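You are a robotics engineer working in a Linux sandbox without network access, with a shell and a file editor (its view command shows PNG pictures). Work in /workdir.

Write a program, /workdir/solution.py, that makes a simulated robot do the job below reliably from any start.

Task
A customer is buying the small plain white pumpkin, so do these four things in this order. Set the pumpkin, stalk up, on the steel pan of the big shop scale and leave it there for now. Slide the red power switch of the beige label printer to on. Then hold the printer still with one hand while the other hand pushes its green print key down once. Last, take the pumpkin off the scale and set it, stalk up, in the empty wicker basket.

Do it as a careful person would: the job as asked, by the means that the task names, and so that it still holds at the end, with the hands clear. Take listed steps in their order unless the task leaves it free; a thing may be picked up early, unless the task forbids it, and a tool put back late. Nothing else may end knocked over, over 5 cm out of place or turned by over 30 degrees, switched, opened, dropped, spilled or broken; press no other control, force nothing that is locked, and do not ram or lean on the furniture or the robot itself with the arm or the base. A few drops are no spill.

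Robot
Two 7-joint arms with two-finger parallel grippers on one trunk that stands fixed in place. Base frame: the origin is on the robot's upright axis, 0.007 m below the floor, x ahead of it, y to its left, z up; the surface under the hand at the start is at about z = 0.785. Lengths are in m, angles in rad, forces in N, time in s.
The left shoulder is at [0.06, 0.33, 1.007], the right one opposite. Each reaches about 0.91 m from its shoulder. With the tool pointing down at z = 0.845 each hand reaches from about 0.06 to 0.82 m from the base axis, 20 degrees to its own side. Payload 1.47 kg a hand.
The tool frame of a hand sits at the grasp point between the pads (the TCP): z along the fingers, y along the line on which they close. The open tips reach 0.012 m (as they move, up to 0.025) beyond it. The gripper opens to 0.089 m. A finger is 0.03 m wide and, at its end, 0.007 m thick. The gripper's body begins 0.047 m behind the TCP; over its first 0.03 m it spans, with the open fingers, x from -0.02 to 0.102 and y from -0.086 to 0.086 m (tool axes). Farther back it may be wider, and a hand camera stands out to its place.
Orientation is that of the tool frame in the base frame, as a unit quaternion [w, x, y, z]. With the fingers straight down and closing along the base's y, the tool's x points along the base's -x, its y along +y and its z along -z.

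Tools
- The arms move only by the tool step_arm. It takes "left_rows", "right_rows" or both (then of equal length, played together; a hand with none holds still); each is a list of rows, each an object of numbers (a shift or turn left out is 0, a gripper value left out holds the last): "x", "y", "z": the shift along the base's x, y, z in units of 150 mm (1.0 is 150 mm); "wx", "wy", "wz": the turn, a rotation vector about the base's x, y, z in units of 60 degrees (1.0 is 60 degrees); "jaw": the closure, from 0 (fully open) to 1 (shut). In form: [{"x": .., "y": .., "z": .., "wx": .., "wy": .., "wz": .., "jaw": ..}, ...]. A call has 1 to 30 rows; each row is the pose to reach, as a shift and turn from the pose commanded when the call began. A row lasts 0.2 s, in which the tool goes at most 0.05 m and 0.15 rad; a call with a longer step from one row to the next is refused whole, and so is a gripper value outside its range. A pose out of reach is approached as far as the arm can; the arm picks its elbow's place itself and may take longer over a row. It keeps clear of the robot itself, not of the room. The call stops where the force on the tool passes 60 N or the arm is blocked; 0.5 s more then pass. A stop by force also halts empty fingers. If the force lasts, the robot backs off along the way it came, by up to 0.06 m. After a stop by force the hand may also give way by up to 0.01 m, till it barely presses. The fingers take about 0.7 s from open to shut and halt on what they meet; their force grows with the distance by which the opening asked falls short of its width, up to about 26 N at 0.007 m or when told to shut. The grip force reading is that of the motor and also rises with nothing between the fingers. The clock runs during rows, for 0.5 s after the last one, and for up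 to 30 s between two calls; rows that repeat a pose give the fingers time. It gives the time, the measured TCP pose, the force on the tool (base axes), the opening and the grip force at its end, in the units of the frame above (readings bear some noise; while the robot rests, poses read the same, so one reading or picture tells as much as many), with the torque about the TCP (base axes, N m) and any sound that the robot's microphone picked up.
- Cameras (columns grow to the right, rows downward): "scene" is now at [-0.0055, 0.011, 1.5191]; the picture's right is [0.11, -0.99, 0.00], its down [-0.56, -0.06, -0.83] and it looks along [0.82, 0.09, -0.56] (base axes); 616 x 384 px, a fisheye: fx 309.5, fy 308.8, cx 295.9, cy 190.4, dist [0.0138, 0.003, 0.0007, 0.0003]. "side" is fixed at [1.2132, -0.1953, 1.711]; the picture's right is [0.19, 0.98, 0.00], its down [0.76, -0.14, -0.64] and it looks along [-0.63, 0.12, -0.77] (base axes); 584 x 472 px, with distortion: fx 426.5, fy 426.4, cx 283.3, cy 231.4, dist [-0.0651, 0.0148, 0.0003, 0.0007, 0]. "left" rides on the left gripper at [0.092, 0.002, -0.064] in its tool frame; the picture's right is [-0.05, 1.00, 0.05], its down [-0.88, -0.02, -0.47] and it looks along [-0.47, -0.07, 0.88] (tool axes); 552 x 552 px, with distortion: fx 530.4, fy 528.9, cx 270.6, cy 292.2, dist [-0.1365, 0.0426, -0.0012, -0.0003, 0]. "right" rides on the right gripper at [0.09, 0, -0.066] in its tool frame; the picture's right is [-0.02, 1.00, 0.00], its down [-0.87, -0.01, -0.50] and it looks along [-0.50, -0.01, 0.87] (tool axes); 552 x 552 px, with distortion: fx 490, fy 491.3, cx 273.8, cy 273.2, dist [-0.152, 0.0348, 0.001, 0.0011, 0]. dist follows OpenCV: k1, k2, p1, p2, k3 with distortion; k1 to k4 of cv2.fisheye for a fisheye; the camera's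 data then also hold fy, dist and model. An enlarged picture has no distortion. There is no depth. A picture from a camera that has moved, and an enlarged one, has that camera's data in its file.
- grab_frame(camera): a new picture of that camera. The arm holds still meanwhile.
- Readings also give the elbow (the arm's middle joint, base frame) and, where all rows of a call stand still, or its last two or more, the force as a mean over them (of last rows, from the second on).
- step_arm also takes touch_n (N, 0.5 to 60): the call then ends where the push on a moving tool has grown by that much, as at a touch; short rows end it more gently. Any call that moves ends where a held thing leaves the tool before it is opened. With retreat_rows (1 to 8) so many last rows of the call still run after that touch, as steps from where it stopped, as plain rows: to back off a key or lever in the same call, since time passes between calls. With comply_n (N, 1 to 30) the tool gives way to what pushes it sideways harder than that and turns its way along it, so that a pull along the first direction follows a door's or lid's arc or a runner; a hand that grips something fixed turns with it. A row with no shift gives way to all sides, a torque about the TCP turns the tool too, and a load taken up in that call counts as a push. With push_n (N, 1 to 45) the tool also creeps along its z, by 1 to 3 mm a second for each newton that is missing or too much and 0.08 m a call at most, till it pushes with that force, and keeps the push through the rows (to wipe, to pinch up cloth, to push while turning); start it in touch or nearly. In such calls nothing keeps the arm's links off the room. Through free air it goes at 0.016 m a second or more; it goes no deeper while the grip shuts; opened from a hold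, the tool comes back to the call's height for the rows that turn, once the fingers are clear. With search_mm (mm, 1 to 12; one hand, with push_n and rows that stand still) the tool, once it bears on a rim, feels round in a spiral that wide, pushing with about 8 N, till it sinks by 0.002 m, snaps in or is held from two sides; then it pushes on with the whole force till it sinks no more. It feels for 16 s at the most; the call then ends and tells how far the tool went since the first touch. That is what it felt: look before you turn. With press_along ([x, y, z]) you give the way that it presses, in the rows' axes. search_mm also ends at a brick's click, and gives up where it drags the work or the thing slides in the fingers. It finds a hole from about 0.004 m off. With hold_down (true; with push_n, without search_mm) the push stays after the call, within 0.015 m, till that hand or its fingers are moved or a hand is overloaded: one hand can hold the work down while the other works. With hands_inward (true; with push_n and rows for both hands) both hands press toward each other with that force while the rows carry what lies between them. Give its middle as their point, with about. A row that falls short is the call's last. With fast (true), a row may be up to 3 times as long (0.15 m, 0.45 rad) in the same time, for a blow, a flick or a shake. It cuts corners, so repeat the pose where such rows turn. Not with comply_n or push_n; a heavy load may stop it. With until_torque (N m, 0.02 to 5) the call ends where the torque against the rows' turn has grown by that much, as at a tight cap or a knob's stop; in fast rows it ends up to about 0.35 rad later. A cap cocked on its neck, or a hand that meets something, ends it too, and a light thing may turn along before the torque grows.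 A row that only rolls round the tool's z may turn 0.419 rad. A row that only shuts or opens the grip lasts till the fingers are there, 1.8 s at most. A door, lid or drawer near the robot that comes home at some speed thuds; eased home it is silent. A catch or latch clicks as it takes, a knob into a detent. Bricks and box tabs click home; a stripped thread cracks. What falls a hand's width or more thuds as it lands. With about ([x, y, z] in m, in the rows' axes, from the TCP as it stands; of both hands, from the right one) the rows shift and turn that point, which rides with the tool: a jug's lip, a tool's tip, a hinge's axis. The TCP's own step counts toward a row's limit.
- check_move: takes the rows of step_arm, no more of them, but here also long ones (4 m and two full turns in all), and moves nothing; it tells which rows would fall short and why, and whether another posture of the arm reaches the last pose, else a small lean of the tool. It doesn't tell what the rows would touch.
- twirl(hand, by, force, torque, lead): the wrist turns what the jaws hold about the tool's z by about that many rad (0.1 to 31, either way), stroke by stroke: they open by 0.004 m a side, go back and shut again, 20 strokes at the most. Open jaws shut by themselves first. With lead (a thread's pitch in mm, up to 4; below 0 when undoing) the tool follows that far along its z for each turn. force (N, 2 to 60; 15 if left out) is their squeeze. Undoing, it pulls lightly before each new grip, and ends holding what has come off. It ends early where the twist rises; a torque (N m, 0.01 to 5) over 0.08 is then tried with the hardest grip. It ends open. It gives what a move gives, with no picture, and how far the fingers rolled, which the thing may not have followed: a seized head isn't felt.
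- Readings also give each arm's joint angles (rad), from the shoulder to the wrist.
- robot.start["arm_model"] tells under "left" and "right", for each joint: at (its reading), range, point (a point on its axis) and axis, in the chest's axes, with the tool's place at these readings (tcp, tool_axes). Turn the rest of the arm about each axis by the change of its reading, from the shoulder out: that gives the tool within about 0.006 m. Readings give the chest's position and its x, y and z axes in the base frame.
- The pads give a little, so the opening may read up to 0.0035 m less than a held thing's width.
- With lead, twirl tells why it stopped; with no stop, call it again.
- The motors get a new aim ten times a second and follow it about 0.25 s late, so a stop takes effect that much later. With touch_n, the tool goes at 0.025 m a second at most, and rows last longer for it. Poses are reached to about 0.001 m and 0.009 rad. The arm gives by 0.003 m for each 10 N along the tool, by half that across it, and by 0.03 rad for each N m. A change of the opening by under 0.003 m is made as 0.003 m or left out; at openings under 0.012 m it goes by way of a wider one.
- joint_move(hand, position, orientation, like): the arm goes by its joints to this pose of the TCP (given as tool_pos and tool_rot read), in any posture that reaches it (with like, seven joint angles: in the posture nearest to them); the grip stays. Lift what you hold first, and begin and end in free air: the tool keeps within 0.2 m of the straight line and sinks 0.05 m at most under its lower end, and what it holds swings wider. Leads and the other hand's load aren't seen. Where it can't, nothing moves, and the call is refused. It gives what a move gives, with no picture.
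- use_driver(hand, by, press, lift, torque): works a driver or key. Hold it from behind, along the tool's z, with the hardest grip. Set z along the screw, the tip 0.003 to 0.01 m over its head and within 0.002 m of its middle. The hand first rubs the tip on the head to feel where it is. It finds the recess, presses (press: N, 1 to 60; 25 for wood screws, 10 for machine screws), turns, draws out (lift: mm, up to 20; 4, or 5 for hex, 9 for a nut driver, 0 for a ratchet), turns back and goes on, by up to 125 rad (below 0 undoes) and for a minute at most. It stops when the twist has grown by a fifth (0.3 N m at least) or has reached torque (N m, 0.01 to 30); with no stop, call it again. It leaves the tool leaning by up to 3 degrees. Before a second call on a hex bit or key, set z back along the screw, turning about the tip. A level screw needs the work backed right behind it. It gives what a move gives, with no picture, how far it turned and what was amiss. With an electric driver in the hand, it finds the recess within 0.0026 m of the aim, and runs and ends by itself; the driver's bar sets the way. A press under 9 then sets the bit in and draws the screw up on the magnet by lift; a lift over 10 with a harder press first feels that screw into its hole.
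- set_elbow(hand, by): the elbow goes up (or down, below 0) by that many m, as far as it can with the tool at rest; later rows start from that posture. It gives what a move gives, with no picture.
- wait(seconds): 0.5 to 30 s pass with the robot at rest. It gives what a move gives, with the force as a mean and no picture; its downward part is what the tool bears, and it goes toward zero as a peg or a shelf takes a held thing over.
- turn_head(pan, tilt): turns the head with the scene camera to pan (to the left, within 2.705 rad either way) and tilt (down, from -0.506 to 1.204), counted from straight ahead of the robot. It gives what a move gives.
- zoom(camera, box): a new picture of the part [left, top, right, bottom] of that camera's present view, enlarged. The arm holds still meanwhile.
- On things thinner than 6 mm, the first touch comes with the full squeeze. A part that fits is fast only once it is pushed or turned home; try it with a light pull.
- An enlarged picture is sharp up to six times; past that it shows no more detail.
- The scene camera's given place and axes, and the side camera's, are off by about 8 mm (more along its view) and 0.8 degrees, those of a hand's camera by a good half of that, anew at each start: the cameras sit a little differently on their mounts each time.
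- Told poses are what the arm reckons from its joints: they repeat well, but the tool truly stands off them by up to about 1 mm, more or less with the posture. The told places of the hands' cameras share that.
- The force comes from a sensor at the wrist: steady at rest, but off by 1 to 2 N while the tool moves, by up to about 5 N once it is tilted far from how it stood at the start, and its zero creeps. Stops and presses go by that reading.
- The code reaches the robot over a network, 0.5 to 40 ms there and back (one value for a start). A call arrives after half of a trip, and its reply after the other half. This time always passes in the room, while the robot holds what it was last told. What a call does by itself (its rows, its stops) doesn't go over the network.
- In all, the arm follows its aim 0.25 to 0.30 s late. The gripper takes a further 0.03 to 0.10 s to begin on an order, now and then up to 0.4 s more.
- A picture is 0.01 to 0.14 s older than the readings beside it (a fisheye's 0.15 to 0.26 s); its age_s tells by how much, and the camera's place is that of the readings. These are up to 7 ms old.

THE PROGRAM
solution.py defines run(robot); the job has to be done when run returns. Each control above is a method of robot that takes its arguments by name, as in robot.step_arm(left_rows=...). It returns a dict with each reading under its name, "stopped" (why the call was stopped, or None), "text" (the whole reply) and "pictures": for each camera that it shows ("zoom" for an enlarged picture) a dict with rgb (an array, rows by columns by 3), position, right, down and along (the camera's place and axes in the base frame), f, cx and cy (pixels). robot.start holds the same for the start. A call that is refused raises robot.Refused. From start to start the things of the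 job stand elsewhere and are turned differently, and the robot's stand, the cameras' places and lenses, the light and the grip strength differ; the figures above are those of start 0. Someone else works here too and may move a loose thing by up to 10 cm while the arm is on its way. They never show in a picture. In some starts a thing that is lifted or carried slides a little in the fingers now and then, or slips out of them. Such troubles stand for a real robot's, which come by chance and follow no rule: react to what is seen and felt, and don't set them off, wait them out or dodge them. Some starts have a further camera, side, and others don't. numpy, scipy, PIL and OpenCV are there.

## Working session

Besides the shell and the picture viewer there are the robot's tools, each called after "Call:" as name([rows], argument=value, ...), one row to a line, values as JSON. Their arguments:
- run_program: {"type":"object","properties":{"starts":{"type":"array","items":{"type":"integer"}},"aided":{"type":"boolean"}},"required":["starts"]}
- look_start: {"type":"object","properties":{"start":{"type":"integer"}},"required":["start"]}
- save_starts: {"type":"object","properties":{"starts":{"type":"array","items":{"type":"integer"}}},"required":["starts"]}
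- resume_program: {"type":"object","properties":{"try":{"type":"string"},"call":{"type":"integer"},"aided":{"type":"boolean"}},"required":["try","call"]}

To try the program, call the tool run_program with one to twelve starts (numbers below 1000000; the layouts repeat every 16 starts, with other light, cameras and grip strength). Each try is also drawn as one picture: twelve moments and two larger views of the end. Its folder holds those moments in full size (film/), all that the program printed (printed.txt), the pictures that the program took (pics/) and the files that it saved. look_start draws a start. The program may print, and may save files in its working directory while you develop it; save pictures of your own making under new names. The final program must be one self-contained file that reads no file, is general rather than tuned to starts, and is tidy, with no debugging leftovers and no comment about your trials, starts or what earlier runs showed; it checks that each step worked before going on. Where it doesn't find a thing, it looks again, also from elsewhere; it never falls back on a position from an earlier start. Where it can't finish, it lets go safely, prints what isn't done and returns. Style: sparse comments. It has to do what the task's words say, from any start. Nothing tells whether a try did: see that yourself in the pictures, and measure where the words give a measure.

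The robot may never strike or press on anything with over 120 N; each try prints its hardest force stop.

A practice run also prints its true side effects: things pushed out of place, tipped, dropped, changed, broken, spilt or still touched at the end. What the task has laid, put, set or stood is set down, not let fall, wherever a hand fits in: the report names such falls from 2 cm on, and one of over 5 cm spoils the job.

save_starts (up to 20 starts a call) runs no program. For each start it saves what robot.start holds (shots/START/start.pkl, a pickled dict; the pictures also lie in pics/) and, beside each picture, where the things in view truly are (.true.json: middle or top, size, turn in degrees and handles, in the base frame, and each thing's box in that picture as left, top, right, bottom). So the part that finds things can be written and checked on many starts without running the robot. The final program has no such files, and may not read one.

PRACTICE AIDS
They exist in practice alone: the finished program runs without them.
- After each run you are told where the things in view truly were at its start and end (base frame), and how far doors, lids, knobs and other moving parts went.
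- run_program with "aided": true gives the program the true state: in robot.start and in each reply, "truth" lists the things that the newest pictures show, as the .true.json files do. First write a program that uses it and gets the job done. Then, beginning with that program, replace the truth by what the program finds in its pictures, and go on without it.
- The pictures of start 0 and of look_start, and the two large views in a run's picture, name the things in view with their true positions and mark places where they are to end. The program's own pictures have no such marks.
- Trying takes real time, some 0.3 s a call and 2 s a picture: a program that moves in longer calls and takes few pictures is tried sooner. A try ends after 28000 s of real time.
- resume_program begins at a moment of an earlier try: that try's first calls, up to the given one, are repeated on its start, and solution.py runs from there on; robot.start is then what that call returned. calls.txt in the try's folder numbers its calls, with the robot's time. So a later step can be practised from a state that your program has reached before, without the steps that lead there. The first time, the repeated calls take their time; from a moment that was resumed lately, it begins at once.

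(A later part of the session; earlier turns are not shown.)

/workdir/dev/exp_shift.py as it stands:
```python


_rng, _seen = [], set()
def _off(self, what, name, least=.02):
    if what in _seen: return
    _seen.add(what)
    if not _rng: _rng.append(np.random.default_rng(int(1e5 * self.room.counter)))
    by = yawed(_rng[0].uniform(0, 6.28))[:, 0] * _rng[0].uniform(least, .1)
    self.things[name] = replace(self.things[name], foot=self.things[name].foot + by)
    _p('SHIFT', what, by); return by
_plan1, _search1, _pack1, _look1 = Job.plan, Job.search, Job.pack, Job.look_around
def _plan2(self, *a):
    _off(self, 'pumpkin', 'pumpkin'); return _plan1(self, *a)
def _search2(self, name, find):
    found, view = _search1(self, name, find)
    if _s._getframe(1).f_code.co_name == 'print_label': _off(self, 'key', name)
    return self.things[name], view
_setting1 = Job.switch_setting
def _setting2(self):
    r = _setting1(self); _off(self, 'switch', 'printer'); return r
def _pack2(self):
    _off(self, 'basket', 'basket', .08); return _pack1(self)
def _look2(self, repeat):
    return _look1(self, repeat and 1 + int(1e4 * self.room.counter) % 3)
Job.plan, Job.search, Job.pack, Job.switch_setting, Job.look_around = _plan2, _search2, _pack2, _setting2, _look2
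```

Call:
run_program(starts=[2,6,9,11,12,14])

```text
start 2: the program ran to its end; ended at 735 s after 439 calls; force stops 0; side effects: none; picture: runs/043_start2/film.png
truly, at the start (base frame, m): white pumpkin middle [0.458, -0.196, 0.754], turned 92.0 degrees; shop scale pan top [0.777, -0.153, 0.825], turned -89.0 degrees; power switch of the label printer middle [0.235, -0.104, 0.805], slid to 0.0 (shut 0.0, open 0.015); label printer middle [0.275, -0.15, 0.76], turned -94.0 degrees; print key middle [0.23, -0.176, 0.804], slid to -0.0 (shut 0.0, open 0.004); basket top [0.287, 0.234, 0.731], turned -92.0 degrees; lid of the label printer middle [0.325, -0.153, 0.801], turned to -0.0 degrees (shut 0.0, open 105.0); onion squash middle [0.497, -0.414, 0.786], turned -94.0 degrees; ink pad middle [0.495, 0.12, 0.73], turned -101.0 degrees; flask cup middle [0.841, 0.134, 0.947], turned 50.0 degrees
truly, at the end (base frame, m): white pumpkin middle [0.283, 0.234, 0.762], turned 158.0 degrees; shop scale pan top [0.777, -0.153, 0.825], turned -89.0 degrees; power switch of the label printer middle [0.233, -0.123, 0.805], slid to 0.0154 (shut 0.0, open 0.015); label printer middle [0.274, -0.153, 0.76], turned -93.0 degrees; print key middle [0.23, -0.179, 0.804], slid to -0.0 (shut 0.0, open 0.004); basket top [0.285, 0.235, 0.731], turned -91.0 degrees; lid middle [0.558, 0.634, 0.826], turned -89.0 degrees; seed tub middle [0.558, 0.634, 0.775], turned -89.0 degrees
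truly, parts that move: power switch of the label printer slides from 0 (shut) to 15 (open) mm: 0 at the start, 0 to 15.4 on the way, 15.4 at the end; print key slides from 0 (shut) to 4 (open) mm: -0 at the start, -0 to 3.9 on the way, -0 at the end; lid of the label printer turns from 0 (shut) to 105 (open) degrees: -0 at the start, -0 to -0 on the way, -0 at the end; shop scale tare button slides from 0 (shut) to 2 (open) mm: -0 at the start, -0 to -0 on the way, -0 at the end; lid of the ink pad turns from 0 (shut) to 180 (open) degrees: 180 at the start, 180 to 180 on the way, 180 at the end
Held up: the way with the pumpkin is barred.
Done.

start 6: the program ran to its end; ended at 543 s after 348 calls; force stops 0; side effects: none; picture: runs/043_start6/film.png
truly, at the start (base frame, m): white pumpkin middle [0.275, -0.325, 0.815], turned -92.0 degrees; shop scale pan top [0.87, -0.114, 0.891], turned -96.0 degrees; power switch of the label printer middle [0.401, 0.128, 0.869], slid to 0.0 (shut 0.0, open 0.016); label printer middle [0.426, 0.068, 0.821], turned -112.0 degrees; print key middle [0.373, 0.057, 0.868], slid to -0.0 (shut 0.0, open 0.004); basket top [0.417, 0.455, 0.791], turned -92.0 degrees; lid of the label printer middle [0.476, 0.049, 0.865], turned to -0.0 degrees (shut 0.0, open 105.0)
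truly, at the end (base frame, m): white pumpkin middle [0.448, 0.337, 0.823], turned -147.0 degrees; shop scale pan top [0.87, -0.114, 0.891], turned -96.0 degrees; power switch of the label printer middle [0.394, 0.111, 0.869], slid to 0.0164 (shut 0.0, open 0.016); label printer middle [0.426, 0.067, 0.821], turned -111.0 degrees; print key middle [0.372, 0.055, 0.868], slid to -0.0 (shut 0.0, open 0.004); basket top [0.413, 0.447, 0.791], turned -90.0 degrees
truly, parts that move: power switch of the label printer slides from 0 (shut) to 16 (open) mm: 0 at the start, 0 to 16.4 on the way, 16.4 at the end; print key slides from 0 (shut) to 4 (open) mm: -0 at the start, -0 to 4.1 on the way, -0 at the end; lid of the label printer turns from 0 (shut) to 105 (open) degrees: -0 at the start, -0 to -0 on the way, -0 at the end; shop scale tare button slides from 0 (shut) to 2 (open) mm: -0 at the start, -0 to -0 on the way, -0 at the end; lid of the ink pad turns from 0 (shut) to 180 (open) degrees: 180 at the start, 180 to 180 on the way, 180 at the end
Done.

start 9: the program ran to its end; ended at 588 s after 368 calls; force stops 0; side effects: none; picture: runs/043_start9/film.png
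truly, at the start (base frame, m): white pumpkin middle [0.409, -0.144, 0.84], turned -167.0 degrees; shop scale pan top [0.834, -0.017, 0.918], turned -93.0 degrees; power switch of the label printer middle [0.269, 0.068, 0.896], slid to 0.0 (shut 0.0, open 0.017); label printer middle [0.284, 0.133, 0.846], turned 32.0 degrees; print key middle [0.336, 0.11, 0.895], slid to -0.0 (shut 0.0, open 0.004); basket top [0.37, 0.529, 0.815], turned -93.0 degrees; lid of the label printer middle [0.255, 0.18, 0.891], turned to -0.0 degrees (shut 0.0, open 105.0); shop scale tare button middle [0.658, -0.071, 0.875], slid to -0.0 (shut 0.0, open 0.002); wicker basket middle [0.37, 0.529, 0.87], turned -93.0 degrees
truly, at the end (base frame, m): white pumpkin middle [0.394, 0.612, 0.848], turned 101.0 degrees; shop scale pan top [0.834, -0.017, 0.918], turned -93.0 degrees; power switch of the label printer middle [0.288, 0.078, 0.896], slid to 0.0169 (shut 0.0, open 0.017); label printer middle [0.288, 0.134, 0.846], turned 33.0 degrees; print key middle [0.341, 0.112, 0.895], slid to -0.0 (shut 0.0, open 0.004); basket top [0.375, 0.568, 0.815], turned -94.0 degrees; wicker basket middle [0.375, 0.568, 0.87], turned -94.0 degrees
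truly, parts that move: power switch of the label printer slides from 0 (shut) to 17 (open) mm: 0 at the start, 0 to 16.9 on the way, 16.9 at the end; print key slides from 0 (shut) to 4 (open) mm: -0 at the start, -0 to 4.2 on the way, -0 at the end; lid of the label printer turns from 0 (shut) to 105 (open) degrees: -0 at the start, -0 to -0 on the way, -0 at the end; shop scale tare button slides from 0 (shut) to 2 (open) mm: -0 at the start, -0 to -0 on the way, -0 at the end; lid of the ink pad turns from 0 (shut) to 180 (open) degrees: 180 at the start, 180 to 180 on the way, 180 at the end
Done.

start 11: the program ran to its end; ended at 506 s after 332 calls; force stops 0; side effects: none; picture: runs/043_start11/film.png
truly, at the start (base frame, m): white pumpkin middle [0.317, -0.251, 0.776], turned 125.0 degrees; shop scale pan top [0.825, -0.246, 0.848], turned -97.0 degrees; power switch of the label printer middle [0.363, 0.05, 0.828], slid to -0.0 (shut 0.0, open 0.016); label printer middle [0.412, 0.012, 0.782], turned -82.0 degrees; print key middle [0.373, -0.023, 0.827], slid to -0.0 (shut 0.0, open 0.004); basket top [0.434, 0.288, 0.753], turned -97.0 degrees; lid of the label printer middle [0.462, 0.02, 0.823], turned to -0.0 degrees (shut 0.0, open 105.0); wicker basket middle [0.434, 0.288, 0.804], turned -97.0 degrees; rubber stamp middle [0.587, 0.176, 0.784], turned -65.0 degrees; ink pad middle [0.633, 0.055, 0.752], turned -103.0 degrees
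truly, at the end (base frame, m): white pumpkin middle [0.459, 0.207, 0.784], turned 156.0 degrees; shop scale pan top [0.825, -0.246, 0.848], turned -97.0 degrees; power switch of the label printer middle [0.363, 0.028, 0.828], slid to 0.0156 (shut 0.0, open 0.016); label printer middle [0.411, 0.008, 0.782], turned -80.0 degrees; print key middle [0.374, -0.029, 0.827], slid to -0.0 (shut 0.0, open 0.004); basket top [0.434, 0.283, 0.753], turned -97.0 degrees; acorn squash middle [0.409, 0.621, 0.794], turned -52.0 degrees; funnel middle [0.438, -0.49, 0.806], turned -83.0 degrees
truly, parts that move: power switch of the label printer slides from 0 (shut) to 16 (open) mm: -0 at the start, -0 to 15.6 on the way, 15.6 at the end; print key slides from 0 (shut) to 4 (open) mm: -0 at the start, -0 to 3.9 on the way, -0 at the end; lid of the label printer turns from 0 (shut) to 105 (open) degrees: -0 at the start, -0 to -0 on the way, -0 at the end; shop scale tare button slides from 0 (shut) to 2 (open) mm: -0 at the start, -0 to -0 on the way, -0 at the end; lid of the ink pad turns from 0 (shut) to 180 (open) degrees: 180 at the start, 180 to 180 on the way, 180 at the end
Done.

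start 12: the program ran to its end; ended at 497 s after 313 calls; force stops 0; side effects: none; picture: runs/043_start12/film.png
truly, at the start (base frame, m): white pumpkin middle [0.497, -0.185, 0.74], turned -99.0 degrees; shop scale pan top [0.833, -0.112, 0.809], turned -84.0 degrees; power switch of the label printer middle [0.298, 0.005, 0.79], slid to 0.0 (shut 0.0, open 0.015); label printer middle [0.355, -0.01, 0.746], turned -60.0 degrees; print key middle [0.333, -0.056, 0.789], slid to -0.0 (shut 0.0, open 0.004); basket top [0.349, 0.305, 0.718], turned -84.0 degrees; lid of the label printer middle [0.398, 0.014, 0.785], turned to -0.0 degrees (shut 0.0, open 105.0); rubber stamp middle [0.528, 0.212, 0.747], turned -19.0 degrees; wicker basket middle [0.349, 0.305, 0.767], turned -84.0 degrees; ink pad middle [0.588, 0.114, 0.717], turned -116.0 degrees; sponge middle [0.637, 0.319, 0.726]; order card middle [0.563, -0.018, 0.711], turned -95.0 degrees; lid of the ink pad middle [0.65, 0.084, 0.712], turned to 180.0 degrees (shut 0.0, open 180.0); enamel mug middle [0.581, 0.436, 0.748], turned 17.0 degrees; full label roll middle [0.725, 0.152, 0.739], turned -87.0 degrees
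truly, at the end (base frame, m): white pumpkin middle [0.395, 0.39, 0.747], turned -39.0 degrees; shop scale pan top [0.833, -0.112, 0.809], turned -84.0 degrees; power switch of the label printer middle [0.306, -0.013, 0.79], slid to 0.015 (shut 0.0, open 0.015); label printer middle [0.355, -0.014, 0.746], turned -58.0 degrees; print key middle [0.335, -0.06, 0.789], slid to -0.0 (shut 0.0, open 0.004); basket top [0.349, 0.305, 0.718], turned -84.0 degrees; lid middle [0.585, 0.648, 0.81], turned -139.0 degrees
truly, parts that move: power switch of the label printer slides from 0 (shut) to 15 (open) mm: 0 at the start, 0 to 15 on the way, 15 at the end; print key slides from 0 (shut) to 4 (open) mm: -0 at the start, -0 to 3.8 on the way, -0 at the end; lid of the label printer turns from 0 (shut) to 105 (open) degrees: -0 at the start, -0 to -0 on the way, -0 at the end; lid of the ink pad turns from 0 (shut) to 180 (open) degrees: 180 at the start, 180 to 180 on the way, 180 at the end; shop scale tare button slides from 0 (shut) to 2 (open) mm: -0 at the start, -0 to -0 on the way, -0 at the end
Done.

start 14: the program ran to its end; ended at 742 s after 441 calls; force stops 0; side effects: none; picture: runs/043_start14/film.png
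truly, at the start (base frame, m): white pumpkin middle [0.507, -0.325, 0.822], turned 84.0 degrees; shop scale pan top [0.797, -0.26, 0.898], turned -95.0 degrees; power switch of the label printer middle [0.339, -0.156, 0.876], slid to 0.0 (shut 0.0, open 0.017); label printer middle [0.275, -0.143, 0.828], turned 123.0 degrees; print key middle [0.296, -0.092, 0.875], slid to -0.0 (shut 0.0, open 0.004); basket top [0.359, 0.291, 0.797], turned -95.0 degrees; flask cup middle [0.514, -0.513, 1.029], turned 91.0 degrees; lid of the label printer middle [0.229, -0.173, 0.872], turned to -0.0 degrees (shut 0.0, open 105.0); vacuum flask middle [0.514, -0.513, 0.92], turned 91.0 degrees; onion squash middle [0.316, -0.504, 0.857], turned -107.0 degrees; rubber stamp middle [0.53, 0.172, 0.83], turned -52.0 degrees; wicker basket middle [0.359, 0.291, 0.851], turned -95.0 degrees; ink pad middle [0.54, 0.038, 0.796], turned -59.0 degrees; shop scale tare button middle [0.623, -0.308, 0.856], slid to -0.0 (shut 0.0, open 0.002); lid of the ink pad middle [0.605, 0.076, 0.791], turned to 180.0 degrees (shut 0.0, open 180.0); order card middle [0.524, -0.102, 0.789], turned -106.0 degrees
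truly, at the end (base frame, m): white pumpkin middle [0.322, 0.346, 0.83], turned -139.0 degrees; shop scale pan top [0.797, -0.26, 0.898], turned -95.0 degrees; power switch of the label printer middle [0.329, -0.142, 0.876], slid to 0.0166 (shut 0.0, open 0.017); label printer middle [0.274, -0.142, 0.828], turned 124.0 degrees; print key middle [0.296, -0.091, 0.875], slid to -0.0 (shut 0.0, open 0.004); basket top [0.347, 0.29, 0.797], turned -95.0 degrees; flask cup middle [0.513, -0.513, 1.029], turned 91.0 degrees; vacuum flask middle [0.513, -0.513, 0.92], turned 91.0 degrees; onion squash middle [0.316, -0.504, 0.857], turned -107.0 degrees
truly, parts that move: power switch of the label printer slides from 0 (shut) to 17 (open) mm: 0 at the start, 0 to 16.6 on the way, 16.6 at the end; print key slides from 0 (shut) to 4 (open) mm: -0 at the start, -0 to 4.1 on the way, -0 at the end; lid of the label printer turns from 0 (shut) to 105 (open) degrees: -0 at the start, -0 to -0 on the way, -0 at the end; shop scale tare button slides from 0 (shut) to 2 (open) mm: -0 at the start, -0 to -0 on the way, -0 at the end; lid of the ink pad turns from 0 (shut) to 180 (open) degrees: 180 at the start, 180 to 180 on the way, 180 at the end
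Held up: the way with the pumpkin is barred.
Done.
```

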